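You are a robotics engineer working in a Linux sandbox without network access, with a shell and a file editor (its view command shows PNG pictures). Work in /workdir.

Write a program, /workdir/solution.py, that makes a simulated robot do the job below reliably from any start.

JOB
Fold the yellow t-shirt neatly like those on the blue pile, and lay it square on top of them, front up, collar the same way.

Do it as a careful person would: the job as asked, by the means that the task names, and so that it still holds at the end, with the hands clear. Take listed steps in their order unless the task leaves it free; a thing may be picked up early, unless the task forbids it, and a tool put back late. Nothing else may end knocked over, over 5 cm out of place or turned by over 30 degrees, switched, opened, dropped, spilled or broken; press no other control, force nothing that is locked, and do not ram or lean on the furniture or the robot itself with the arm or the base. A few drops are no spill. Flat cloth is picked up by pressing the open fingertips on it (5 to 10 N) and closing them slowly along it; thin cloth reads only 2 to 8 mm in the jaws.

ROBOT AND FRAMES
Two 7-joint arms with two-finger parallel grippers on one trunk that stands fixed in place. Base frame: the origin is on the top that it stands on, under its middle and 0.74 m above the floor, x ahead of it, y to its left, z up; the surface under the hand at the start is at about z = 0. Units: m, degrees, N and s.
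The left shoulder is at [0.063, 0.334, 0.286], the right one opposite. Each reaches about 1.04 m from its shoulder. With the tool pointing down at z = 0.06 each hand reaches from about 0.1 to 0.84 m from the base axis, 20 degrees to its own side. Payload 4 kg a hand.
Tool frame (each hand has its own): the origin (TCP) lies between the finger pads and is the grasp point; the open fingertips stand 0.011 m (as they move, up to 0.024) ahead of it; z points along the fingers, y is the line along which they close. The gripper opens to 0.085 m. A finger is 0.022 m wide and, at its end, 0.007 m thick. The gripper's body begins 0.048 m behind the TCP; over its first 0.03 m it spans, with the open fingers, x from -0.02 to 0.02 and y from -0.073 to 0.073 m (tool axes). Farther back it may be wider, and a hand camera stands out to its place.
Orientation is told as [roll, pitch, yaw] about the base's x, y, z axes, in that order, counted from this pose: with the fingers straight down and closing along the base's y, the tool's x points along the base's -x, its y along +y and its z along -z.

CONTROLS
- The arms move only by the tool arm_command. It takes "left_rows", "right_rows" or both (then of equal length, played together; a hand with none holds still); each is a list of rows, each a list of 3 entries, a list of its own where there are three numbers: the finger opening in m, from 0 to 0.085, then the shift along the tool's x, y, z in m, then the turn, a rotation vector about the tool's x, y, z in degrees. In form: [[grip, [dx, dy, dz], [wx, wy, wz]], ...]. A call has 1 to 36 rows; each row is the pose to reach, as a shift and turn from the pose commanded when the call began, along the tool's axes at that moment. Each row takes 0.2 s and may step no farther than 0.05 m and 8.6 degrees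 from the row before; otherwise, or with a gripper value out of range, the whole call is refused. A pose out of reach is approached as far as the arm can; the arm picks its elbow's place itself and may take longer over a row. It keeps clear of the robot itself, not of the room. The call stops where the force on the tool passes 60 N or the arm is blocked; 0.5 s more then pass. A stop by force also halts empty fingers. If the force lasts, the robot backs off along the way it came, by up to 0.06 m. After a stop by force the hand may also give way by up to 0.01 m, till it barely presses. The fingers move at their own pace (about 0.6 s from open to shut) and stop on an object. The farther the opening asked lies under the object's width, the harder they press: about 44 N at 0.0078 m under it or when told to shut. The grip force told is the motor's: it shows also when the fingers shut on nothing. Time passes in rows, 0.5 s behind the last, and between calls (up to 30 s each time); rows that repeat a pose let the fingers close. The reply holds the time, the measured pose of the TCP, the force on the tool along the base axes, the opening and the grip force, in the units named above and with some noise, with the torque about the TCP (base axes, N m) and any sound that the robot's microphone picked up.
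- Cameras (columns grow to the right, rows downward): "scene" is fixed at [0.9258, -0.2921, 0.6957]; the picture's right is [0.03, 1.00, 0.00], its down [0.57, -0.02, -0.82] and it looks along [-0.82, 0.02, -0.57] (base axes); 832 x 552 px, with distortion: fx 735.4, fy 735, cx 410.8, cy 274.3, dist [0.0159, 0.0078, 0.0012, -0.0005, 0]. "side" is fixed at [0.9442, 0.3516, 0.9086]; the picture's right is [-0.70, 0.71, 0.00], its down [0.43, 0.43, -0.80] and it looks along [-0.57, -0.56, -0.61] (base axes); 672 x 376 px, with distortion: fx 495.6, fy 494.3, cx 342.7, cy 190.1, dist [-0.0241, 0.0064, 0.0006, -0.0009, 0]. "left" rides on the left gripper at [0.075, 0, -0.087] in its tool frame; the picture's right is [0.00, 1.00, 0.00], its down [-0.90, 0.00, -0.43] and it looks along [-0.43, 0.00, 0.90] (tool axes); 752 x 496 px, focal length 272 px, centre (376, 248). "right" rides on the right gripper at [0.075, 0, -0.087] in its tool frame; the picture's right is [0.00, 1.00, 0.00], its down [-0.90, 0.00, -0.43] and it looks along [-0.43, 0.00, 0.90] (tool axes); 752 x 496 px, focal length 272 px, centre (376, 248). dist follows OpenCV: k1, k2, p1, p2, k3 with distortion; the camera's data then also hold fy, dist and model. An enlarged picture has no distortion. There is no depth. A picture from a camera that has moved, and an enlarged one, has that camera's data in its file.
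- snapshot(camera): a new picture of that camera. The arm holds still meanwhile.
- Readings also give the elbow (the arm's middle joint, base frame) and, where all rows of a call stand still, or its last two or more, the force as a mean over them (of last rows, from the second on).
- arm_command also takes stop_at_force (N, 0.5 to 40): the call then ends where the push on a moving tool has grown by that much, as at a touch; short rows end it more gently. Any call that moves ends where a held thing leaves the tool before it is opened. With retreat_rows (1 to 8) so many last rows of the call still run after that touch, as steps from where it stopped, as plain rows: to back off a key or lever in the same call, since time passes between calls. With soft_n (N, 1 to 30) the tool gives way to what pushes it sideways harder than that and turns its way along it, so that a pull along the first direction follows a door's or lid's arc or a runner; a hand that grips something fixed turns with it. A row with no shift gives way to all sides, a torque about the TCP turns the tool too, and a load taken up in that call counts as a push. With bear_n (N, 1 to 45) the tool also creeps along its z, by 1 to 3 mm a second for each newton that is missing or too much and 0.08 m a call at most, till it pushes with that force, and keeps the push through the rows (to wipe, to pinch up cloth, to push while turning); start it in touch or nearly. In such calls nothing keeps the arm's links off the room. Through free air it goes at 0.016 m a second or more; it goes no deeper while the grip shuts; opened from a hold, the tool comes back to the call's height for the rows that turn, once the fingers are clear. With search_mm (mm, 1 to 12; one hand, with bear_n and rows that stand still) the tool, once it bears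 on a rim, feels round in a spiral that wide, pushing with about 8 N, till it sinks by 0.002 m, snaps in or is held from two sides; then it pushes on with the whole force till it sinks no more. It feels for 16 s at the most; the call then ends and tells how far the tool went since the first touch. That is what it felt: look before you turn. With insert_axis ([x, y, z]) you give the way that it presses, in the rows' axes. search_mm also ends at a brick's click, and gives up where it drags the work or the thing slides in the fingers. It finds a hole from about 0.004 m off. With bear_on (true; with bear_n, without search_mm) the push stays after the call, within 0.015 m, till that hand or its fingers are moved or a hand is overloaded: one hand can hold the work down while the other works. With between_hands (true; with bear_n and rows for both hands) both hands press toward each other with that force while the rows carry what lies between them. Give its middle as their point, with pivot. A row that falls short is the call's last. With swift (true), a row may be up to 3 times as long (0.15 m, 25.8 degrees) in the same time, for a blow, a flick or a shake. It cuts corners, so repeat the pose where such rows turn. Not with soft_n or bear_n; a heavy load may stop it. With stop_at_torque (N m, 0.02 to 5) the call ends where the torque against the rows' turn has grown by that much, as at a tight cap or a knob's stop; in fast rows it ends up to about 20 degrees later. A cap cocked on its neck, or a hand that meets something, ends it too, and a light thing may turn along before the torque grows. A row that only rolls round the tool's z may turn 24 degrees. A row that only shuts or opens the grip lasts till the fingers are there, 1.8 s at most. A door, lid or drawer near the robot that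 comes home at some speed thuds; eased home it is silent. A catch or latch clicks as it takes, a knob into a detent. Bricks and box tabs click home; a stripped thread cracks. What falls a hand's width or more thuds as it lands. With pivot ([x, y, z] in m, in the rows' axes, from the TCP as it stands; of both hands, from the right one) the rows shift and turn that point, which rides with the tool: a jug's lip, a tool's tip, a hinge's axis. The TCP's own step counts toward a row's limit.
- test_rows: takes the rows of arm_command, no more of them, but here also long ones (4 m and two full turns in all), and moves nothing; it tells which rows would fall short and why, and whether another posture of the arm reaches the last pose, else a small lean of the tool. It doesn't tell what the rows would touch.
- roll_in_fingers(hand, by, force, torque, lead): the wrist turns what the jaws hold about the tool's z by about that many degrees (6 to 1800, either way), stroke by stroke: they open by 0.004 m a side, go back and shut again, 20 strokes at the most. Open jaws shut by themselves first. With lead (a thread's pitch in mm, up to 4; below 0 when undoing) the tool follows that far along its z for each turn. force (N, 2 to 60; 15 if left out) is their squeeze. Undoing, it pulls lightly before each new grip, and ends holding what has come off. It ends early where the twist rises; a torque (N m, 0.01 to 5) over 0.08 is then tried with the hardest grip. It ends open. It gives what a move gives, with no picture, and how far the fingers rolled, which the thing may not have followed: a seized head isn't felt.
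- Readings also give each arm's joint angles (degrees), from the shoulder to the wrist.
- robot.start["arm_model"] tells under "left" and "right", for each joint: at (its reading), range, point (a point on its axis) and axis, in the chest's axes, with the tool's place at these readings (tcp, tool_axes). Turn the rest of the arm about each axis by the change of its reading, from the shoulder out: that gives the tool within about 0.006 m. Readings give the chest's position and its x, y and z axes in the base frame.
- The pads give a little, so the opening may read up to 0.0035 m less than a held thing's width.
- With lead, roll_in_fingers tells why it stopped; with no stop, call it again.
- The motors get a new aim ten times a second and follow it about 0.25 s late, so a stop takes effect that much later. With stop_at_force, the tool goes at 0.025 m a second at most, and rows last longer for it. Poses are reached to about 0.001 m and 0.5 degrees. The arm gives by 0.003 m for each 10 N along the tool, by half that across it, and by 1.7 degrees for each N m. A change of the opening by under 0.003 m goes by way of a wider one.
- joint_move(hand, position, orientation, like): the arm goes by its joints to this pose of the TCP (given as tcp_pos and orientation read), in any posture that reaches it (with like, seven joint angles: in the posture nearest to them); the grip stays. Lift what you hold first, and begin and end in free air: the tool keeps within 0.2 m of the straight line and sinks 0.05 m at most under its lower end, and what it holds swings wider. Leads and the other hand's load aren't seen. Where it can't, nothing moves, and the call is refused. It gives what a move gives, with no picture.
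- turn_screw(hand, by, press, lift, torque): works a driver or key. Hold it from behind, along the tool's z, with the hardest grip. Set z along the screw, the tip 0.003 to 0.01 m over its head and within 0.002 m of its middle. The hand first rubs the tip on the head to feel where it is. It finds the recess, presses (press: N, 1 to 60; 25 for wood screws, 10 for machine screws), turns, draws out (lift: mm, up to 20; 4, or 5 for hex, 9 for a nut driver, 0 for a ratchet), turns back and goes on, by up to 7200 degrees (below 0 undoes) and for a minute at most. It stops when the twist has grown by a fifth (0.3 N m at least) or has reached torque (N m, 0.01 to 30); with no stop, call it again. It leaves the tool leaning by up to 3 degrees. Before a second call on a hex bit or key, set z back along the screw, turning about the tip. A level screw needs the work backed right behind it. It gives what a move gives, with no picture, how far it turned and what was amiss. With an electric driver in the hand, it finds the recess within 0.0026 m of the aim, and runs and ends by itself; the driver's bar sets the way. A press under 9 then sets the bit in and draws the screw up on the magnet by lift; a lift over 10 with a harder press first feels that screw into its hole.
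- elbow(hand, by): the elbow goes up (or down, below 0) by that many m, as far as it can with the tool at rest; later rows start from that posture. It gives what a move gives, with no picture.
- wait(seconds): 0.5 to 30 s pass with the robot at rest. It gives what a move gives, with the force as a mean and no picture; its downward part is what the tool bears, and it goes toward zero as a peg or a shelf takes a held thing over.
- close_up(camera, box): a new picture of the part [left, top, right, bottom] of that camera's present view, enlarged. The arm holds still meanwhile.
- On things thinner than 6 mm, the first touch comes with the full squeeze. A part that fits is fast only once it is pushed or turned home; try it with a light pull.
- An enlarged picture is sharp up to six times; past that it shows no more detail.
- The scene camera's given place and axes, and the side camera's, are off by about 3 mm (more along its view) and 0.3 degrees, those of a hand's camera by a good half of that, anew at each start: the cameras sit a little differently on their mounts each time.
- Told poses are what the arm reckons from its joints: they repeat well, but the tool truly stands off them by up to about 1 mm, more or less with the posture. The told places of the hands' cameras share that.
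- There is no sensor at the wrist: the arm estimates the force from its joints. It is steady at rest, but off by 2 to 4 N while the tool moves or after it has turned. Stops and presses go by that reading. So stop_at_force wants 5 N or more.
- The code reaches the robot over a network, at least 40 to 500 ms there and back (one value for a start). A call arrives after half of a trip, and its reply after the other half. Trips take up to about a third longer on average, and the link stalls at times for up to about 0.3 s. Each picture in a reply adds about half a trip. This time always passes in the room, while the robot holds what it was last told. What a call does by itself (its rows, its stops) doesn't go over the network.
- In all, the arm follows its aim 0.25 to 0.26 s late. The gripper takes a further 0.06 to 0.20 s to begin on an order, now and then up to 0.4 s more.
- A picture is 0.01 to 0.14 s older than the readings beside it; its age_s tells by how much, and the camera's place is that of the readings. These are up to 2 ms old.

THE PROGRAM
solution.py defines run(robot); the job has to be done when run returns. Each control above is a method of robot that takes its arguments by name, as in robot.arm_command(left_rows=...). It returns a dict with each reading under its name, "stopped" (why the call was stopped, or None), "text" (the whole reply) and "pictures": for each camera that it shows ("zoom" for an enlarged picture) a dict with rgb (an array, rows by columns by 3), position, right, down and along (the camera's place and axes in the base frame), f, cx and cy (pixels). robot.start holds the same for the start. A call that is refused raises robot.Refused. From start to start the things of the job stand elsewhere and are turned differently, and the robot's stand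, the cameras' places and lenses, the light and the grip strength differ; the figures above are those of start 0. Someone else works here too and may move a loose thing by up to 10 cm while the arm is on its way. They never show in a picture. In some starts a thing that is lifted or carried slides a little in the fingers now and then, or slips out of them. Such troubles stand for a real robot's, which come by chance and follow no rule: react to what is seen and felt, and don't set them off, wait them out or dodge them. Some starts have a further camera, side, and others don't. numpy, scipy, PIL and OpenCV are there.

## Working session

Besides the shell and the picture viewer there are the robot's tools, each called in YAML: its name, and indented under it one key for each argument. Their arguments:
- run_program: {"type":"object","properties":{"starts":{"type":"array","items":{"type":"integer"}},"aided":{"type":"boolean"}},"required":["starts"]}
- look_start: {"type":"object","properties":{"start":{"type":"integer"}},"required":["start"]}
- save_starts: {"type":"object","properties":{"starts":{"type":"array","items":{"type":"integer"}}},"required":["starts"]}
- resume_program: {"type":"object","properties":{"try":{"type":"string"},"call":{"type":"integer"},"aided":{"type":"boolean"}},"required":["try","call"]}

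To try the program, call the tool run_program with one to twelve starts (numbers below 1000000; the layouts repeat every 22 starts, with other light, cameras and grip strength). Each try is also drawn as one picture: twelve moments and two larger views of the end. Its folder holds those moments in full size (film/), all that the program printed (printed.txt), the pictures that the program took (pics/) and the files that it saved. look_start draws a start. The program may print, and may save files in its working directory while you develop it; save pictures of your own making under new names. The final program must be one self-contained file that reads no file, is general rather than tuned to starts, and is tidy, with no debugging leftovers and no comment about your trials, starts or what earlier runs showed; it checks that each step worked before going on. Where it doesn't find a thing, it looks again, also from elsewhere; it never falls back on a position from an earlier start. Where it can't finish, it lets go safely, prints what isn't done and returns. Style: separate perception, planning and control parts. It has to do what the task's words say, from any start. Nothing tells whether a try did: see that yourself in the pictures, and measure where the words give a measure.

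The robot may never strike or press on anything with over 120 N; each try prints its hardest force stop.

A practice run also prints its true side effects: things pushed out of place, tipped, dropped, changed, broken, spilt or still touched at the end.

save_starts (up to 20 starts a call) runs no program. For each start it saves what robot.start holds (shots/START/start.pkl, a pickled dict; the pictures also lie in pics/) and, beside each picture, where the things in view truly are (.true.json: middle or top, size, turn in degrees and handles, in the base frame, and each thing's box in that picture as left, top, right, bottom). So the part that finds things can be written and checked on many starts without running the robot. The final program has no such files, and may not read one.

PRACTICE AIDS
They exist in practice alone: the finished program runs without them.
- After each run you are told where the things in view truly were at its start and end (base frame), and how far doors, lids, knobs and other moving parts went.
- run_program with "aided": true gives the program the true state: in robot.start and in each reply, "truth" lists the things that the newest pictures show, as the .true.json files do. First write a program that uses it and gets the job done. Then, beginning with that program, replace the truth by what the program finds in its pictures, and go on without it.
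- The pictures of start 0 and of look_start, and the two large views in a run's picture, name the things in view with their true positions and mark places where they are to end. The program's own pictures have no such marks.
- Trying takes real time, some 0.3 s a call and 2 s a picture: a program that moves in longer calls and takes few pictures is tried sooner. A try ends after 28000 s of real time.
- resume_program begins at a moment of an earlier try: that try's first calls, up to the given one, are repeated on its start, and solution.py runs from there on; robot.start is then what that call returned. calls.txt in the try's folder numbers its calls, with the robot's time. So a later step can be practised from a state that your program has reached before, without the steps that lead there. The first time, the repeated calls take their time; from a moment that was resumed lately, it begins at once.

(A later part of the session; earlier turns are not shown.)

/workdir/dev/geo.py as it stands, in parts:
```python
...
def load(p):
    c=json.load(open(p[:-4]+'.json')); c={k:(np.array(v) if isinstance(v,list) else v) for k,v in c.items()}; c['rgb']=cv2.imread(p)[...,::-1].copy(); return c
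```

View /workdir/dev/m.png

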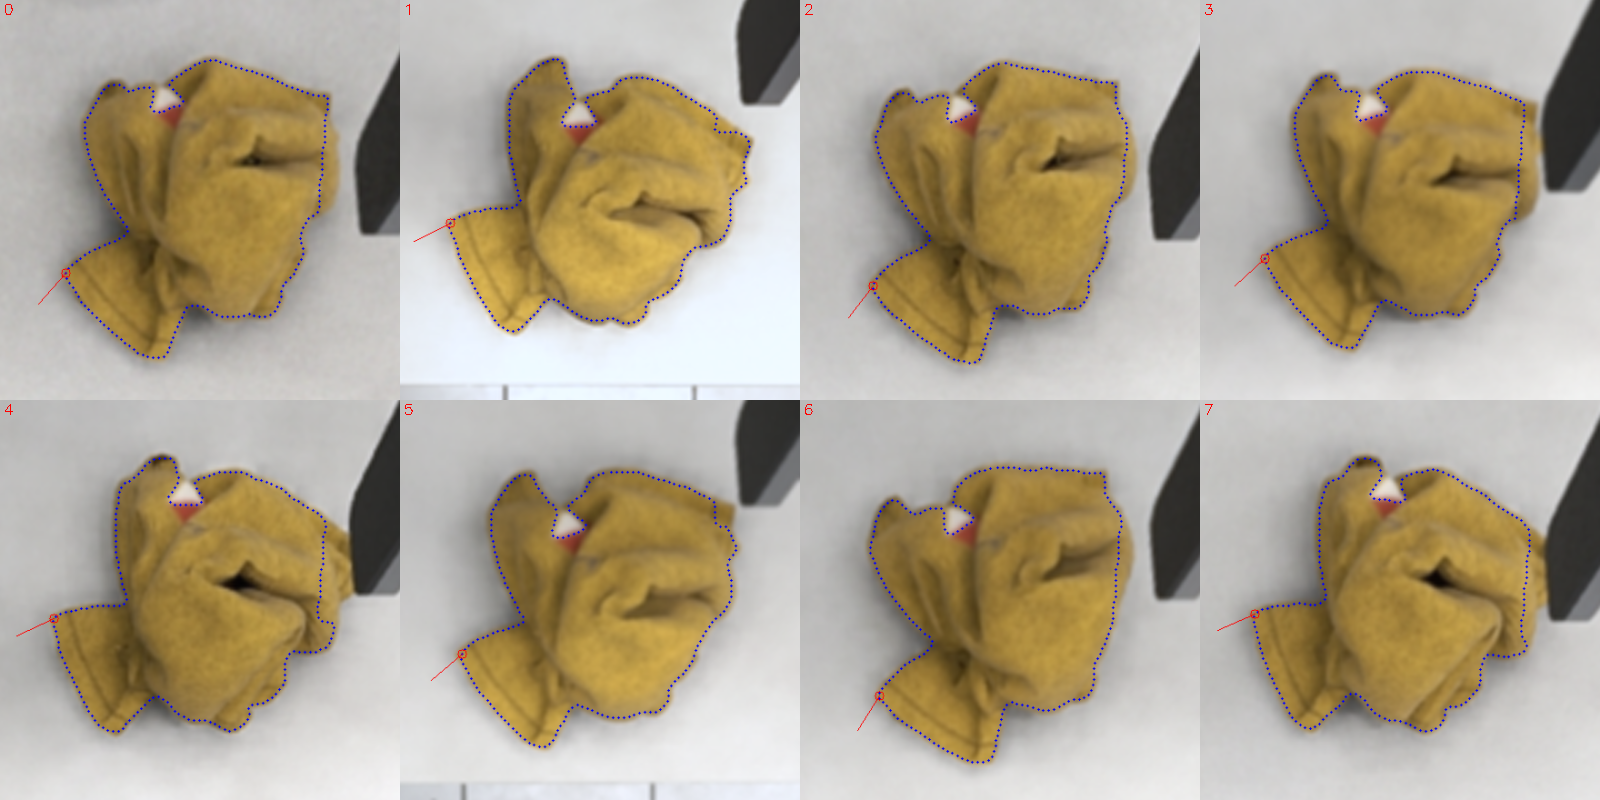

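```bash
cd /workdir; ls; ls src dev runs; cat src/a_head.py; cat src/b_see.py
```

```text
dev
pics
runs
shots
solution.py
src
start0
dev:
base.py
e1.py
e2.py
e3.py
geo.py
m.png
mock.py
mont.py
ov.py
t.py

runs:
003_start0
004_start0
004_start1
004_start3
004_start5
005_start0
005_start11
005_start12
005_start13
005_start2
005_start20
005_start3
005_start7

src:
a_head.py
b_see.py
"""Fold the yellow t-shirt like those on the blue pile and lay it on top of them."""
from dataclasses import dataclass, replace
import time, pickle, traceback  # dev

import cv2
import numpy as np
from numpy.linalg import norm
from scipy import ndimage
from scipy.optimize import least_squares
from scipy.spatial.transform import Rotation

LEFT, RIGHT = HANDS = ("left", "right")

# The cut of the shirt in m, across from its middle line and up from its hem.
HALF_BODY = 0.16
ARMPIT_UP = 0.245
SLEEVE_TIP = (0.245, 0.335)
CUFF = 0.096
LENGTH = 0.445
T0 = time.time()  # dev
def log(*a):  # dev
    with open("log.txt", "a") as f: print(*[np.round(x, 4) if isinstance(x, (np.ndarray, float)) else x for x in a], file=f)  # dev


# ---------------------------------------------------------------------------
# Geometry
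# ---------------------------------------------------------------------------

def unit(angle):
    return np.array([np.cos(np.radians(angle)), np.sin(np.radians(angle))])


def heading(vector):
    return np.degrees(np.arctan2(vector[1], vector[0]))


def normal(vector):
    """The vector turned a quarter to the left."""
    return np.array([-vector[1], vector[0]])


def direction(vector):
    return vector / max(norm(vector), 1e-9)


def at(xy, z):
    return np.array([xy[0], xy[1], z], float)


def nearest_turn(angle, to, period=360.0):
    return to + (angle - to + period / 2) % period - period / 2


def angle_between(a, b):
    return np.degrees(np.arccos(np.clip((np.trace(a.T @ b) - 1) / 2, -1, 1)))


def fit_line(points):
    """A point on the line through the points, its direction along them, and their scatter."""
    fit = cv2.fitLine(np.float32(points * 1000), cv2.DIST_HUBER, 0, 0.01, 0.001).ravel().astype(float)
    way, point = fit[:2], fit[2:] / 1000
    if way @ (points[-1] - points[0]) < 0:
        way = -way
    return point, way, np.sqrt(np.mean(((points - point) @ normal(way)) ** 2))


def crossing(point_a, way_a, point_b, way_b):
    return point_a + way_a * ((point_b - point_a) @ normal(way_b)) / (way_a @ normal(way_b))


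# ---------------------------------------------------------------------------
# Perception: pictures and the map of the table
# ---------------------------------------------------------------------------

CELL = 0.002
MAP_ORIGIN = np.array([-0.06, -1.0])
MAP_SHAPE = (440, 850)
CLOTH_LEVEL = 0.004
FINGERS_IN_PICTURE = np.array([[0, 496], [0, 440], [90, 365], [165, 355], [245, 278], [292, 278], [292, 425],
                               [460, 425], [460, 278], [507, 278], [587, 355], [662, 365], [752, 440], [752, 496]])


def project(picture, points):
    """Pixels of base-frame points in a hand camera's picture."""
    offset = points - picture["position"]
    depth = np.maximum(offset @ picture["along"], 1e-3)
    return np.stack([picture["f"] * (offset @ picture["right"]) / depth + picture["cx"] - 0.5,
                     picture["f"] * (offset @ picture["down"]) / depth + picture["cy"] - 0.5], -1)


def unproject(picture, pixels, z):
    """Where the rays of these pixels meet the level z."""
    slopes = (pixels + 0.5 - [picture["cx"], picture["cy"]]) / picture["f"]
    rays = slopes @ np.array([picture["right"], picture["down"]]) + picture["along"]
    eye = np.asarray(picture["position"])
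    return eye[:2] + rays[:, :2] * ((z - eye[2]) / np.minimum(rays[:, 2:], -1e-3))


def map_points(z):
    rows, columns = np.indices(MAP_SHAPE, np.float32)
    return np.dstack([MAP_ORIGIN[0] + CELL * rows, MAP_ORIGIN[1] + CELL * columns, np.full(MAP_SHAPE, z)])


def clear_of_fingers(picture):
    return cv2.fillPoly(np.ones(picture["rgb"].shape[:2], np.uint8), [FINGERS_IN_PICTURE], 0)


def balanced(picture):
    """The picture's colours relative to the pale table and floor."""
    rgb = cv2.GaussianBlur(np.float32(picture["rgb"]), (0, 0), 0.7) + 4
    sample = rgb[::4, ::4].reshape(-1, 3)
    pale = sample[(sample.min(1) > 0.62 * sample.max(1)) & (sample.min(1) > 70)]
    return rgb / (np.median(pale, axis=0) if len(pale) > 100 else 180)


def yellowness(rgb):
    return (rgb[..., 0] - rgb[..., 2]) / (rgb[..., 0] + 0.1)


def blueness(rgb):
    return (rgb[..., 2] - np.maximum(rgb[..., 0], rgb[..., 1])) / (rgb[..., 2] + 0.03)


def largest_patch(mask):
    """The largest connected part of a mask with its holes filled, and that part's border."""
    mask = cv2.morphologyEx(np.uint8(mask), cv2.MORPH_OPEN, np.ones((3, 3), np.uint8))
    borders = cv2.findContours(mask, cv2.RETR_EXTERNAL, cv2.CHAIN_APPROX_NONE)[0]
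    if not borders:
        return mask > 0, np.zeros((0, 2), int)
    border = max(borders, key=cv2.contourArea)
    return cv2.drawContours(np.zeros_like(mask), [border], 0, 1, -1) > 0, border[:, 0]


class TopView:
    """A hand camera's picture redrawn as a map of one level: rows run along x, columns along y."""

    def __init__(self, picture, z=CLOTH_LEVEL):
        pixels = np.float32(project(picture, map_points(z)))
        self.seen = cv2.remap(clear_of_fingers(picture), pixels, None, cv2.INTER_NEAREST) > 0
        self.rgb = cv2.remap(np.float32(balanced(picture)), pixels, None, cv2.INTER_LINEAR,
                             borderMode=cv2.BORDER_REPLICATE)
        self.yellow = self.seen & (yellowness(self.rgb) > 0.33)
        self.red = self.yellow & (self.rgb[..., 1] < 0.5 * self.rgb[..., 0])


def sample(image, points):
    """Values of a map at base-frame points."""
    cells = (np.asarray(points) - MAP_ORIGIN) / CELL
    return ndimage.map_coordinates(image, np.moveaxis(cells, -1, 0), output=np.float32, order=1)


def patch_points(origin, way_a, span_a, way_b, span_b, pitch=0.004):
    a, b = np.meshgrid(np.arange(*span_a, pitch), np.arange(*span_b, pitch), indexing="ij")
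    return origin + a[..., None] * way_a + b[..., None] * way_b


def find_table_edge(picture):
    """The x of the table's front edge: the nearest long break in its plain top. None if there is none."""
    view = TopView(picture, 0.0)
    plain = view.seen & (view.rgb.min(2) > 0.45) & (np.abs(yellowness(view.rgb)) < 0.2)
    plain = ndimage.binary_erosion(ndimage.binary_closing(plain, iterations=3), iterations=6)
    smooth = cv2.blur(np.log(view.rgb), (25, 2))
    change = np.abs(np.roll(smooth, -2, 0) - np.roll(smooth, 1, 0)).max(2)
    width = plain.sum(1)
    share = ((change > 0.022) & plain).sum(1) / np.maximum(width, 120)
    strength = (np.minimum(change, 0.2) * plain).sum(1) / np.maximum(width, 120)
    x = MAP_ORIGIN[0] + CELL * np.arange(MAP_SHAPE[0])
    rows = np.flatnonzero((share > 0.35) & (x > 0.3))
    if not len(rows):
        return None
    return x[rows[0] + np.argmax(strength[rows[0]:rows[0] + 4])]


# ---------------------------------------------------------------------------
# Perception: the shirt
# ---------------------------------------------------------------------------

@dataclass
class Side:
    """One side of the shirt lying flat: its hem corner and the ways to the collar and off the cloth."""
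    corner: np.ndarray
    up: np.ndarray
    out: np.ndarray

    def point(self, across, up):
        return self.corner + (across - HALF_BODY) * self.out + up * self.up

    def coordinates(self, points):
        return (points - self.corner) @ self.out + HALF_BODY, (points - self.corner) @ self.up


@dataclass
class Cuff:
    """The end of a sleeve: its outer corner, the way along it from there, and the way off the cloth."""
    tip: np.ndarray
    along: np.ndarray
    out: np.ndarray
    score: float


class Cloth:
    """The shirt's silhouette in a top view. Its outline runs anticlockwise, a point for each cell."""

    def __init__(self, view):
        self.view = view
        self.mask, border = largest_patch(view.yellow)
        self.area = self.mask.sum() * CELL ** 2
        self.found = self.area > 0.004
        if not self.found:
            return
        self.centre = MAP_ORIGIN + CELL * np.argwhere(self.mask).mean(0)
        self.whole = (ndimage.binary_dilation(self.mask, iterations=2) & ~view.seen).sum() < 15
        self.print_shows = (view.red & self.mask).sum() * CELL ** 2 > 2e-4
        points = MAP_ORIGIN + CELL * ndimage.gaussian_filter1d(border[:, ::-1] * 1.0, 1.0, axis=0, mode="wrap")
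        if cv2.contourArea(np.float32(points), True) < 0:
            points = points[::-1]
        run = np.r_[0, np.cumsum(norm(np.diff(points, axis=0), axis=1))]
        self.outline = np.column_stack([np.interp(np.arange(0, run[-1], CELL), run, part) for part in points.T])

    def stretch(self, index, start, end):
        """The outline from start to end, both counted in m from the point with this index."""
        steps = np.arange(round(start / CELL), round(end / CELL), 1 if end > start else -1)
        return self.outline[(index + steps) % len(self.outline)]

    def bends(self, leg):
        """How sharply the outline turns at each point, in degrees; corners count up, notches down."""
        count = round(leg / CELL)
        before = self.outline - np.roll(self.outline, count, 0)
        after = np.roll(self.outline, -count, 0) - self.outline
        return nearest_turn(heading(after.T) - heading(before.T), 0)

    def corners(self, leg, least):
        bends = self.bends(leg)
        peaks = bends == ndimage.maximum_filter1d(bends, 2 * round(leg / CELL) + 1, mode="wrap")
        return np.flatnonzero(peaks & (bends > least))

    def cover(self, origin, way_a, span_a, way_b, span_b):
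        """The share of a rectangle that the cloth covers."""
        return sample(self.mask, patch_points(origin, way_a, span_a, way_b, span_b)).mean()

    def farthest_from(self, point):
        return self.outline[np.argmax(norm(self.outline - point, axis=1))]


def stitch_contrast(cloth, start, end, out):
    """How clearly a dark line of stitches runs just inside this edge of the cloth."""
    points = patch_points(start, -out, (0.002, 0.028), direction(end - start), (0.012, norm(end - start) - 0.012), 0.001)
    shade = np.log(sample(cloth.view.rgb[..., 0], points))
    dips = np.minimum(shade[:-8], shade[8:]) - shade[4:-4]
    return np.median(ndimage.maximum_filter1d(ndimage.uniform_filter1d(dips, 12, axis=1), 3, axis=0), axis=1).max()


def find_cuffs(cloth):
    """Sleeve ends on the outline, the clearest first: short hemmed edges between two corners."""
    corners, bends = cloth.corners(0.016, 45), cloth.bends(0.016)
    cuffs = []
    for first, second in zip(corners, np.roll(corners, -1)):
        a, b = cloth.outline[first], cloth.outline[second]
        run = (second - first) % len(cloth.outline) * CELL
        if not 0.7 * CUFF < norm(b - a) < 1.25 * CUFF or run > 1.2 * norm(b - a):
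            continue
        _, way, scatter = fit_line(cloth.stretch(first, 0.008, run - 0.008))
        out = -normal(way)
        score = (min(stitch_contrast(cloth, a, b, out), 0.1) / 0.1 - scatter / 0.005
                 - abs(norm(b - a) - CUFF) / 0.05 - max(0, 75 - min(bends[first], bends[second])) / 40)
        # A sleeve's upper edge is longer than its lower one, so the tip is the corner farther from a notch.
        notches = np.flatnonzero(bends < -30)
        before = ((first - notches) % len(bends)).min(initial=len(bends))
        after = ((notches - second) % len(bends)).min(initial=len(bends))
        cuffs.append(Cuff(a, way, out, score) if before > after else Cuff(b, -way, out, score))
    return sorted(cuffs, key=lambda cuff: -cuff.score)


def find_square_corners(cloth):
    """Right-angled corners between long straight edges, each read both ways as a hem corner."""
    sides = []
    for index in cloth.corners(0.05, 55):
        point_a, way_a, scatter_a = fit_line(cloth.stretch(index, -0.025, -0.15))
        point_b, way_b, scatter_b = fit_line(cloth.stretch(index, 0.025, 0.15))
        if max(scatter_a, scatter_b) < 0.005 and abs(way_a @ way_b) < 0.35:
            corner = crossing(point_a, way_a, point_b, way_b)
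            sides += [Side(corner, way_a, normal(way_a)), Side(corner, way_b, -normal(way_b))]
    return sides


def find_sides(cloth):
    """The sides that lie flat from the hem corner up to a sleeve that stands out."""
    return [side for side in find_square_corners(cloth)
            if cloth.cover(side.corner, side.out, (-0.14, -0.02), side.up, (0.03, 0.3)) > 0.93
            and cloth.cover(side.corner, side.out, (0.025, 0.07), side.up, (0.0, 0.17)) < 0.05
            and cloth.cover(side.corner, side.out, (0.015, 0.045), side.up, (0.25, 0.34)) > 0.35]


def find_sleeve_tip(cloth, side):
    across, up = side.coordinates(cloth.outline)
    return cloth.outline[np.argmax(np.where((up > 0.2) & (up < 0.42), across + 0.2 * up, -np.inf))]


# ---------------------------------------------------------------------------
# Perception: the pile
# ---------------------------------------------------------------------------

@dataclass
class Box:
    """A folded shirt or a pile of them; up points to the collar."""
    centre: np.ndarray
    up: np.ndarray
    length: float
    width: float
    height: float = 0.0

    def point(self, up, left):
        return self.centre + up * self.up + left * normal(self.up)

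    def corners(self):
        return np.array([self.point(a * self.length / 2, b * self.width / 2)
                         for a, b in ((1, 1), (1, -1), (-1, -1), (-1, 1))])


def pile_border(picture):
    """The pixels round the blue pile, or None unless all of it shows."""
    clear = clear_of_fingers(picture)
    blue = cv2.morphologyEx(np.uint8(blueness(balanced(picture)) > 0.17), cv2.MORPH_OPEN, np.ones((3, 3))) & clear
    best, best_area = None, 0.02
    for border in cv2.findContours(blue, cv2.RETR_EXTERNAL, cv2.CHAIN_APPROX_NONE)[0]:
        ground = np.float32(unproject(picture, border[:, 0], 0.0))
        area = cv2.contourArea(ground)
        if best_area < area < 0.2 and area > 0.75 * np.prod(cv2.minAreaRect(ground)[1]):
            best, best_area = border[:, 0], area
    inner = ndimage.binary_erosion(clear, iterations=2)
    return best if best is not None and inner[best[:, 1], best[:, 0]].all() else None


def bounding_box(points, up):
    """The rectangle round the points whose up is nearest to the given way."""
    angle = cv2.minAreaRect(np.float32(points * 1000))[2]
    up = unit(nearest_turn(angle, heading(up), 90))
    axes = np.array([up, normal(up)])
    low, high = (points @ axes.T).min(0), (points @ axes.T).max(0)
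    return Box((low + high) / 2 @ axes, up, *(high - low))


def collar_notch(points, box):
    """How far the outline falls back between the collar's two points at the box's upper end."""
    up, left = (points - box.centre) @ box.up, (points - box.centre) @ normal(box.up)

    def reach(low, high):
        return up[(left > low) & (left < high)].max(initial=0.0)

    return (reach(0.03, 0.075) + reach(-0.075, -0.03)) / 2 - reach(-0.012, 0.012)


def find_pile(picture, height):
    """The top of the pile in a picture taken from about above it, or None."""
    border = pile_border(picture)
    if border is None:
        return None
    points = unproject(picture, border, height)
    box = max((bounding_box(points, unit(angle)) for angle in (0, 90, 180, 270)),
              key=lambda option: (option.length > option.width, collar_notch(points, option)))
    return replace(box, height=height)


def measure_pile(pictures):
    """The block that best fits the pile's silhouettes in pictures from different places, or None."""
    shown = [(picture, border) for picture in pictures if (border := pile_border(picture)) is not None]
    if len(shown) < 2:
        return None
    guess = find_pile(shown[-1][0], 0.03)
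    ways = np.array([guess.up, -guess.up, normal(guess.up), -normal(guess.up)]).T

    def block(values):
        return Box(values[:2], guess.up, *values[2:])

    def misfit(values):
        box = block(values)
        corners = np.array([at(corner, z) for corner in box.corners() for z in (0.0, box.height)])
        return np.concatenate([(unproject(picture, project(picture, corners), 0.0) @ ways).max(0)
                               - (unproject(picture, border, 0.0) @ ways).max(0) for picture, border in shown])

    start = np.r_[guess.centre, guess.length, guess.width, guess.height]
    return block(least_squares(misfit, start, loss="soft_l1", f_scale=0.003, x_scale=0.01).x)
```

```bash
cd /workdir; cat dev/base.py; cat dev/e3.py; cat dev/mock.py; cat dev/ov.py dev/mont.py dev/geo.py
```

```text
import time, json, pickle
from dataclasses import dataclass, replace
import numpy as np
import cv2
from scipy.spatial.transform import Rotation

HANDS = ("left", "right")
DOWN = np.diag([-1.0, 1.0, -1.0])
OPEN = 0.085
T0 = time.time()

def unit(a): return np.array([np.cos(np.radians(a)), np.sin(np.radians(a))])
def at(xy, z): return np.array([xy[0], xy[1], z], float)
def heading(v): return np.degrees(np.arctan2(v[1], v[0]))
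def near(angle, to, period=360.0): return to + (angle - to + period / 2) % period - period / 2
def angle_between(a, b): return np.degrees(Rotation.from_matrix(a.T @ b).magnitude())
norm = np.linalg.norm


def tilt_matrix(lean):
    return Rotation.from_rotvec([lean[1], -lean[0], 0.0], degrees=True).as_matrix()


@dataclass
class Pose:
    pos: np.ndarray
    yaw: float
    lean: np.ndarray
    grip: float

    @property
    def rot(self):
        return tilt_matrix(self.lean) @ Rotation.from_euler("z", self.yaw, degrees=True).as_matrix() @ DOWN

    def towards(self, other, t):
        return Pose(*(a + t * (b - a) for a, b in zip(vars(self).values(), vars(other).values())))


class Chain:
    def __init__(self, model, chest):
        self.at = np.array(model["at"], float)
        self.range = np.array(model["range"], float)
        self.point = np.array(model["point"]) + chest
        self.axis = np.array(model["axis"], float)
        self.axis /= np.linalg.norm(self.axis, axis=1)[:, None]
        self.tcp = np.array(model["tcp"]) + chest
        self.tool = Rotation.from_matrix(np.array(model["tool_axes"]).T).as_matrix()
        self.shoulder = np.r_[self.point[0, :2], self.point[1, 2]]
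        self.upper = norm(self.point[3] - self.point[1])
        self.fore = norm(self.point[5] - self.point[3])
        self.hand = norm(self.tcp - self.point[5])

    def forward(self, q):
        turns = Rotation.from_rotvec(self.axis * np.radians(q - self.at)[:, None]).as_matrix()
        R, t = np.eye(3), np.zeros(3)
        points, axes_ = [], []
        for turn, p, a in zip(turns, self.point, self.axis):
            points.append(R @ p + t); axes_.append(R @ a)
            t = t + R @ (p - turn @ p); R = R @ turn
        return R @ self.tcp + t, R @ self.tool, np.array(points), np.array(axes_)

    def solve(self, pose):
        pos, rot = pose.pos, pose.rot
        az = heading(pos - self.hand * rot[:, 2] - self.shoulder)
        seeds = [np.array([az * self.axis[0, 2], 25, 0, 95, 0, 60, q7], float) for q7 in range(-150, 151, 60)]
        q = min(seeds, key=lambda s: angle_between(self.forward(s)[1], rot))
        for _ in range(40):
            p, R, pts, ax = self.forward(q)
            err = np.r_[pos - p, 0.3 * Rotation.from_matrix(rot @ R.T).as_rotvec()]
            if np.linalg.norm(err) < 3e-4: break
            J = np.vstack([np.cross(ax, p - pts).T, 0.3 * ax.T]); J[:, 2] = 0
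            dq = np.degrees(J.T @ np.linalg.solve(J @ J.T + 1e-4 * np.eye(6), err))
            q = np.clip(q + dq * min(1, 20 / np.abs(dq).max()), *self.range.T)
        return q, np.linalg.norm(err)

    def easy(self, pos, leans):
        """Which of these leans leave elbow and wrist well inside their ranges."""
        size = np.radians(norm(leans, axis=1))
        fingers = np.c_[np.radians(leans) * np.sinc(size / np.pi)[:, None], -np.cos(size)]
        wrist = pos - self.hand * fingers - self.shoulder
        d, r = norm(wrist, axis=1), norm(wrist[:, :2], axis=1)
        slope = np.arctan2(wrist[:, 2], r) - np.arccos(np.clip((d * d + self.fore ** 2 - self.upper ** 2) / (2 * d * self.fore), -1, 1))
        forearm = np.c_[wrist[:, :2] * (np.cos(slope) / r)[:, None], np.sin(slope)]
        return (d > 0.265) & (r > 0.2) & (d < self.upper + self.fore - 0.02) & ((forearm * fingers).sum(1) > np.cos(np.radians(108)))

    def leaned(self, pose, level=False):
        out = heading(pose.pos - self.shoulder)
        way = unit(pose.yaw if level else out)
        steps = np.arange(0, 70, 0.5)
        sign = 1 if norm((pose.pos - self.shoulder)[:2]) > 0.4 or pose.pos[2] > 0.35 else -1
        sign *= 1 if way @ unit(out) >= 0 else -1
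        leans = pose.lean + sign * steps[:, None] * way
        return replace(pose, lean=leans[np.argmax(self.easy(pose.pos, leans))])


class Arms:
    def __init__(self, robot):
        self.robot = robot
        self.last = robot.start
        self.chain = {h: Chain(robot.start["arm_model"][h], np.array(robot.start["chest position"])) for h in HANDS}
        self.pose = {}
        for h in HANDS:
            gap = self.last[h + "_finger_gap"]
            self.pose[h] = self.measured(h, 0.0 if self.last[h + "_grasp_force"] > 5 else min(gap, OPEN))

    def measured(self, h, grip):
        pos = np.array(self.last[h + "_tcp_pos"], float)
        rot = Rotation.from_euler("xyz", self.last[h + "_orientation"], degrees=True).as_matrix() @ DOWN
        z = rot[:, 2]
        lean = unit(heading(z)) * np.degrees(np.arctan2(norm(z[:2]), -z[2]))
        q = self.last[h + "_joint angles"]
        yaw = heading(-(tilt_matrix(lean).T @ rot)[:, 0])
        ch = self.chain[h]
        guess = heading(pos - ch.shoulder) + 180 + q[6] * ch.axis[0, 2]
        return Pose(pos, near(yaw, self.pose[h].yaw if h in self.pose else guess), lean, grip)

    def log(self, tag):
        r = self.last
        print(f"[{tag}] t={r['clock']:.1f} wall={time.time()-T0:.0f}" + (f" STOP={r['stopped']}" if r['stopped'] else ""))
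        for h in HANDS:
            print("   ", h[0], np.round(r[h + "_tcp_pos"], 4), "yaw %.0f" % self.pose[h].yaw, np.round(self.pose[h].lean), "F", r[h + "_ft_force"], "gap", r[h + "_finger_gap"], r[h + "_grasp_force"], "q", np.round(r[h + "_joint angles"]).astype(int), "err %.4f" % np.linalg.norm(self.pose[h].pos - r[h + "_tcp_pos"]))
        extra = [l for l in r["text"].split("\n") if not l.startswith(("left_", "right_", "chest", "clock")) and "joints allow" not in l]
        if extra: print("    NOTE", extra)

    def to(self, h, pos=None, yaw=None, grip=None, lean=(0, 0), level=False):
        now = self.pose[h]
        pose = Pose(now.pos if pos is None else np.array(pos, float), now.yaw if yaw is None else yaw, np.array(lean, float), now.grip if grip is None else grip)
        return self.chain[h].leaned(pose, level)

    def play(self, paths, tag="", **opts):
        n = len(next(iter(paths.values())))
        for i in range(0, n, 36):
            args = {}
            for h, p in paths.items():
                R0, p0 = self.pose[h].rot, self.pose[h].pos
                args[h + "_rows"] = [[float(np.clip(q.grip, 0, OPEN)), (R0.T @ (q.pos - p0)).tolist(), Rotation.from_matrix(R0.T @ q.rot).as_rotvec(degrees=True).tolist()] for q in p[i:i + 36]]
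            self.last = self.robot.arm_command(**args, **opts)
            for h, p in paths.items():
                self.pose[h] = p[i:i + 36][-1]
            self.log(tag)
            short = "out of reach" in self.last["text"]
            for h in paths:
                if self.last["stopped"] or "bear_n" in opts or short:
                    self.pose[h] = self.measured(h, self.pose[h].grip)
            if self.last["stopped"] or short:
                return False
        return True

    def move(self, *legs, step=0.048, turn=8.0, hold=0, tag="", **opts):
        hands = [h for h in HANDS if any(h in leg for leg in legs)]
        cur = {h: self.pose[h] for h in hands}
        paths = {h: [] for h in hands}
        for leg in legs:
            goal = {h: leg.get(h, cur[h]) for h in hands}
            n = max(max(norm(goal[h].pos - cur[h].pos) / leg.get("step", step), np.hypot(goal[h].yaw - cur[h].yaw, norm(goal[h].lean - cur[h].lean)) / turn) for h in hands)
            n = max(leg.get("rows", 1), int(np.ceil(n)))
            for _ in range(30):
                part = {h: [cur[h]] + [self.chain[h].leaned(cur[h].towards(goal[h], k / n)) for k in range(1, n)] + [goal[h]] for h in hands}
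                if max(angle_between(p.rot, q.rot) for h in hands for p, q in zip(part[h], part[h][1:])) < turn * 1.06:
                    break
                n += 1 + n // 8
            for h in hands:
                paths[h] += part[h][1:]
            cur = goal
        for h in hands:
            paths[h] += [paths[h][-1]] * hold
        return self.play(paths, tag=tag, **opts)

    def jump(self, h, pose, tag="jump"):
        q, e = self.chain[h].solve(pose)
        rpy = Rotation.from_matrix(pose.rot @ DOWN).as_euler("xyz", degrees=True)
        self.last = self.robot.joint_move(hand=h, position=pose.pos.tolist(), orientation=rpy.tolist(), like=q.tolist())
        self.pose[h] = replace(pose, grip=self.pose[h].grip)
        self.log(tag + " %s %.4f" % (np.round(q), e))

    def snap(self, *cams):
        out = []
        for c in cams:
            r = self.robot.snapshot(camera=c)
            out.append(r["pictures"][c])
            for t in r.get("truth", []):
                if "yellow" in t["name"]: self.shirt = t
                if "blue" in t["name"] and t["centre"][2] > 0.02: self.pile = np.array(t["centre"])
        if hasattr(self, "shirt"): print("    truth", {k: v for k, v in self.shirt.items() if k in ("own_corners", "neck", "lies_open", "top_z")})
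        return out

    def pinch(self, spots, gap=0.04, rows=2, thick=0.0, via=0.10, leans={}):
        """spots: hand -> (xy, yaw)"""
        def leg(z, g): return {h: self.to(h, at(xy, z), yaw, g, lean=leans.get(h, (0, 0)), level=True) for h, (xy, yaw) in spots.items()}
        def low(tip, g):
            out = leg(0.024, g)
            for p in out.values():
                t = np.radians(norm(p.lean))
                p.pos = at(p.pos[:2] - unit(heading(p.lean)) * (0.024 * np.sin(t) - 0.006 * np.sin(2 * t)), tip * np.cos(t) + 0.011 * np.sin(t) + thick)
            return out
        self.move(leg(via, gap), low(0.034, gap), dict(low(0.0215, gap), rows=2), dict(low(0.024, 0.0), rows=rows), tag="pinch")

    def release(self, hands, up=0.08, gap=0.04):
        o = {h: replace(self.pose[h], grip=gap) for h in hands}
        self.move(o, {h: self.to(h, p.pos + [0, 0, up], grip=gap) for h, p in o.items()}, tag="release")

def run(robot):
    a = Arms(robot); L, R = HANDS
    t = robot.start["truth"][0]
    c = np.array(t["centre"][:2]); k = np.array(t["own_corners"][3][:2])
    idx = int(np.argmin([abs(c[1] - y) for y in (-0.252, -0.289, -0.099, -0.065, -0.395, -0.247, -0.266, -0.371)]))
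    a.jump(R, a.to(R, [0.43, c[1] - 0.05, 0.3], 180, lean=(10, 0)))
    a.jump(L, a.to(L, [0.43, c[1] + 0.38, 0.3], 180, lean=(10, 0)))
    a.snap(R, L)
    E, Yp = a.pile[0] + 0.18, a.pile[1]
    y0 = min(Yp - 0.12, 0.1)
    t = a.shirt
    c = np.array(t["centre"][:2]); k = np.array(t["own_corners"][3][:2])
    n = heading(k - c) + 24
    g = k + 0.010 * unit(n + 90) + 0.003 * unit(n)
    print("idx", idx, "n", n, "g", g, E, Yp)
    a.pinch({R: (g, n + 180)}, rows=1 + idx % 2, via=0.13)
    X = E - 0.17
    a.move({R: a.to(R, at(g, 0.2))}, {R: a.to(R, [X, y0 - 0.03, 0.51], 90)}, {R: a.to(R, [X, y0 - 0.2, 0.29], 90)}, {R: a.to(R, [X, y0 - 0.38, 0.13], 90)}, {R: a.to(R, [X, y0 - 0.5, 0.06], 90), L: a.to(L, [X + 0.12, y0 - 0.1, 0.22], 180, lean=(10, 0))}, tag="lay1")
    a.snap(L)
    oc = np.array(a.shirt["own_corners"])[:, :2]
    d = heading(oc[2] - oc[3])
    a.pinch({L: (oc[2], d + (90 if idx % 4 < 2 else 160))}, rows=1 + idx % 2)
    yl = a.pose[L].yaw - d + 90
    yc = y0 - 0.28
    def both(x, z, w=0.21): return {L: a.to(L, [x, yc + w, z], yl), R: a.to(R, [x, yc - w, z])}
    a.move(both(X + 0.05, 0.2, 0.205), both(E + 0.02, 0.43), hold=1, tag="hang2")
    a.snap("scene", L)
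    a.move(both(E + 0.05, 0.3), both(E - 0.15, 0.26), both(E - 0.27, 0.18), tag="lay2")
    a.snap("side", L)
    if idx < 4:
        o = replace(a.pose[R], grip=0.04)
        a.move({R: o}, {R: a.to(R, [E - 0.02, yc - 0.05, 0.25], 130, grip=0.04)}, tag="look2")
        a.snap(R)
        oc = np.array(a.shirt["own_corners"])[:, :2]
        a.move({L: a.to(L, a.pose[L].pos + [0.03, 0.08, 0.0])}, tag="aside")
        a.pinch({R: (oc[1], 180)})
        def both(x, z): return {L: a.to(L, [x, y0 - 0.12, z + 0.06], yl - 90), R: a.to(R, [x, y0 - 0.12 - 0.31, z], 90)}
        a.move({L: a.to(L, [E - 0.2, y0 - 0.02, 0.36], yl - 30), R: a.to(R, [E - 0.02, y0 - 0.24, 0.3], 135)}, both(E + 0.03, 0.42), hold=1, tag="hang3")
        a.snap("scene", "side")
        a.move(both(E + 0.06, 0.25), both(E - 0.12, 0.2), both(0.2, 0.12), tag="lay3")
        a.snap(R, L, "scene", "side")
    else:
        a.move(both(0.2, 0.07), tag="lower")
        a.release(HANDS)
        a.move({L: a.to(L, [E, yc + 0.15, 0.25], 180), R: a.to(R, [E, yc - 0.15, 0.25], 180)}, tag="look2")
        a.snap(R, L)
        oc = np.array(a.shirt["own_corners"])[:, :2]
        a.pinch({L: (oc[1], 180), R: (oc[0], 180)})
        w = max(norm(oc[1] - oc[0]) / 2, 0.145)
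        a.move(both(E - 0.1, 0.25, w), both(E + 0.03, 0.48, w), hold=1, tag="hang3")
        a.snap("scene", "side")
        a.move(both(E + 0.06, 0.33, w), both(E - 0.12, 0.33, w), both(E - 0.25, 0.27, w), tag="lay3")
        a.snap(R, L, "scene", "side")
"""Kinematic stand-in for the robot, to catch coding errors offline."""
import pickle, json, copy, sys, importlib.util
import numpy as np
from scipy.spatial.transform import Rotation
DOWN=np.diag([-1.,1,-1])
class Refused(Exception): pass
class Mock:
    Refused=Refused
    def __init__(s,n,S):
        s.S=S; s.start=pickle.load(open(f'shots/{n}/start.pkl','rb'))
        s.start['truth']=json.load(open(f'shots/{n}/pics/000_scene.true.json'))['things']
        s.st={k:v for k,v in s.start.items()}; s.t=0
        s.p={h:np.array(s.start[h+'_tcp_pos']) for h in S.HANDS}
        s.R={h:Rotation.from_euler('xyz',s.start[h+'_orientation'],degrees=True).as_matrix()@DOWN for h in S.HANDS}
        s.g={h:.085 for h in S.HANDS}
        s.C={h:S.Chain(s.start['arm_model'][h],np.array(s.start['chest position'])) for h in S.HANDS}
    def reply(s,note=''):
        r=dict(s.st); r['clock']=s.t; r['text']=note
        for h in s.p:
            r[h+'_tcp_pos']=s.p[h].tolist(); r[h+'_orientation']=Rotation.from_matrix(s.R[h]@DOWN).as_euler('xyz',degrees=True).tolist(); r[h+'_finger_gap']=max(s.g[h],.004)
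            r[h+'_joint angles']=s.ik(h)[0].tolist()
        return r
    def ik(s,h):
        class P: pos=s.p[h]; rot=s.R[h]
        return s.C[h].solve(P)
    def arm_command(s,left_rows=None,right_rows=None,swift=False,**k):
        note=''
        for h,rows in (('left',left_rows),('right',right_rows)):
            if not rows: continue
            assert len(rows)<=36
            p0,R0=s.p[h],s.R[h]
            for i,(g,d,w) in enumerate(rows):
                assert 0<=g<=.085
                p=p0+R0@d; R=R0@Rotation.from_rotvec(w,degrees=True).as_matrix()
                m=3 if swift else 1
                if np.linalg.norm(p-s.p[h])>.05*m or s.S.angle_between(R,s.R[h])>8.6*m: raise Refused(f'{h} row {i} {np.linalg.norm(p-s.p[h])} {s.S.angle_between(R,s.R[h])}')
                s.p[h],s.R[h],s.g[h]=p,R,g
                q,e=s.ik(h)
                if e>.002: note+=f'IK {h} row {i} {np.round(p,2)} {np.round(q)} {e:.3f}; '
        s.t+=.2*len(left_rows or right_rows)+.7
        return s.reply(note)
    def joint_move(s,hand,position,orientation,like=None):
        s.p[hand]=np.array(position); s.R[hand]=Rotation.from_euler('xyz',orientation,degrees=True).as_matrix()@DOWN; s.t+=3
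        return s.reply()
    def snapshot(s,camera): s.t+=.3; return s.reply()
if __name__=='__main__':
    sys.path.insert(0,'.'); import solution as S
    S.run(Mock(int(sys.argv[1]),S))
import sys;sys.path.insert(0,'dev')
from geo import *
from mont import mont
import glob
def ov(p,x0=0.0,x1=0.6,y0=-0.7,y1=0.15,res=0.0012,grid=True):
    o=ortho(load(p),x0,x1,y0,y1,res)[...,::-1].copy()
    if grid:
        for x in np.arange(x0,x1,.05):
            for y in np.arange(y0,y1,.05): cv2.circle(o,(int(round((y-y0)/res)),int(round((x-x0)/res))),2 if abs(round(x*10)-x*10)+abs(round(y*10)-y*10)<.01 else 1,(255,0,0),-1)
    return o
def pics(run,cam): return sorted(glob.glob(f'runs/{run}/pics/*_{cam}.png'))
import sys,cv2,numpy as np
def mont(files,cols,w,out,labels=None):
    ims=[]
    for i,f in enumerate(files):
        im=cv2.imread(f) if isinstance(f,str) else f
        im=cv2.resize(im,(w,int(im.shape[0]*w/im.shape[1])),interpolation=cv2.INTER_AREA)
        lab=labels[i] if labels else (f.split('/')[-1][:-4] if isinstance(f,str) else str(i))
        cv2.putText(im,lab,(3,14),0,0.5,(0,0,255),1)
        ims.append(im)
    h=max(i.shape[0] for i in ims)
    rows=(len(ims)+cols-1)//cols
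    M=np.zeros((rows*h,cols*w,3),np.uint8)
    for i,im in enumerate(ims):
        r,c=divmod(i,cols); M[r*h:r*h+im.shape[0],c*w:c*w+w]=im
    cv2.imwrite(out,M)
if __name__=='__main__':
    mont(sys.argv[4:],int(sys.argv[2]),int(sys.argv[3]),sys.argv[1])
import numpy as np, cv2, json, pickle
def project(cam,P):
    d=np.asarray(P,float)-np.asarray(cam['position'])
    z=d@np.asarray(cam['along']); zz=np.where(z>1e-3,z,1e-3)
    x=d@np.asarray(cam['right'])/zz; y=d@np.asarray(cam['down'])/zz
    if cam.get('dist') is not None:
        k1,k2,p1,p2,k3=cam['dist']; r2=np.minimum(x*x+y*y,2); s=1+k1*r2+k2*r2*r2+k3*r2**3
        x,y=x*s+2*p1*x*y+p2*(r2+2*x*x),y*s+p1*(r2+2*y*y)+2*p2*x*y
    u=cam['f']*x+cam['cx']; v=cam.get('fy',cam['f'])*y+cam['cy']
    u=np.where(z>1e-3,u,-1e4)
    return np.stack([u,v],-1)
def ortho(cam,x0=-0.3,x1=0.7,y0=-1.1,y1=0.7,res=0.002,z=0):
    X,Y=np.meshgrid(np.arange(x0,x1,res),np.arange(y0,y1,res),indexing='ij')
    uv=project(cam,np.stack([X,Y,np.full_like(X,z)],-1)).astype(np.float32)
    return cv2.remap(cam['rgb'],uv[...,0]-.5,uv[...,1]-.5,cv2.INTER_LINEAR)
def load(p):
    c=json.load(open(p[:-4]+'.json')); c={k:(np.array(v) if isinstance(v,list) else v) for k,v in c.items()}; c['rgb']=cv2.imread(p)[...,::-1].copy(); return c
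```

```bash
cd /workdir; ls runs/005_start0 runs/005_start0/pics runs/005_start0/film; cat runs/005_start0/calls.txt; ls start0/pics; python3 -c "
import json
print(json.dumps(json.load(open('shots/0/pics/000_scene.true.json')),indent=0)[:3500])"
```

```text
runs/005_start0:
calls.txt
film
film.png
pics
printed.txt
solution.py

runs/005_start0/film:
00_0s.png
01_8s.png
02_17s.png
03_28s.png
04_36s.png
05_36s.png
06_44s.png
07_49s.png
08_55s.png
09_60s.png
10_60s.png
11_60s.png

runs/005_start0/pics:
000_left.json
000_left.png
000_right.json
000_right.png
000_scene.json
000_scene.png
000_side.json
000_side.png
005_right.json
005_right.png
006_left.json
006_left.png
010_left.json
010_left.png
014_scene.json
014_scene.png
015_left.json
015_left.png
017_side.json
017_side.png
018_left.json
018_left.png
021_right.json
021_right.png
026_scene.json
026_scene.png
027_side.json
027_side.png
029_right.json
029_right.png
030_left.json
030_left.png
032_scene.json
032_scene.png
033_side.json
033_side.png
1 7.6 s joint_move
2 17.0 s joint_move
3 17.2 s snapshot
4 17.5 s snapshot
5 20.5 s arm_command
6 28.4 s arm_command
7 28.6 s snapshot
8 31.9 s arm_command
9 35.9 s arm_command
10 36.1 s snapshot
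11 36.4 s snapshot
12 39.7 s arm_command
13 39.9 s snapshot
14 40.2 s snapshot
15 43.8 s arm_command
16 44.0 s snapshot
17 45.2 s arm_command
18 49.4 s arm_command
19 54.3 s arm_command
20 54.5 s snapshot
21 54.8 s snapshot
22 59.1 s arm_command
23 59.3 s snapshot
24 59.6 s snapshot
25 59.9 s snapshot
26 60.2 s snapshot
000_left.json
000_left.png
000_right.json
000_right.png
000_scene.json
000_scene.png
000_side.json
000_side.png
{
"time_s": 0.0,
"things": [
{
"name": "yellow t-shirt",
"centre": [
0.286,
-0.252,
0.035
],
"corners": [
[
0.198,
-0.325,
0.001
],
[
0.35,
-0.347,
0.002
],
[
0.365,
-0.208,
0.002
],
[
0.208,
-0.166,
0.011
]
],
"top_z": 0.117,
"own_corners": [
[
0.33,
-0.236,
0.003
],
[
0.288,
-0.239,
0.001
],
[
0.225,
-0.192,
0.001
],
[
0.328,
-0.347,
0.001
]
],
"lies_open": 0.21,
"neck": [
0.237,
-0.278,
0.007
],
"box": [
345,
361,
506,
510
]
},
{
"name": "folded blue t-shirt",
"centre": [
0.339,
0.125,
0.031
],
"size": [
0.189,
0.229,
0.021
],
"yaw": 91.0,
"tilt": 0,
"foot_top_z": [
0.021,
0.042
],
"box": [
658,
381,
835,
533
]
},
{
"name": "folded blue t-shirt",
"centre": [
0.34,
0.133,
0.01
],
"size": [
0.189,
0.229,
0.021
],
"yaw": 89.0,
"tilt": 0,
"foot_top_z": [
-0.002,
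0.022
],
"box": [
663,
408,
835,
550
]
}
]
}
```

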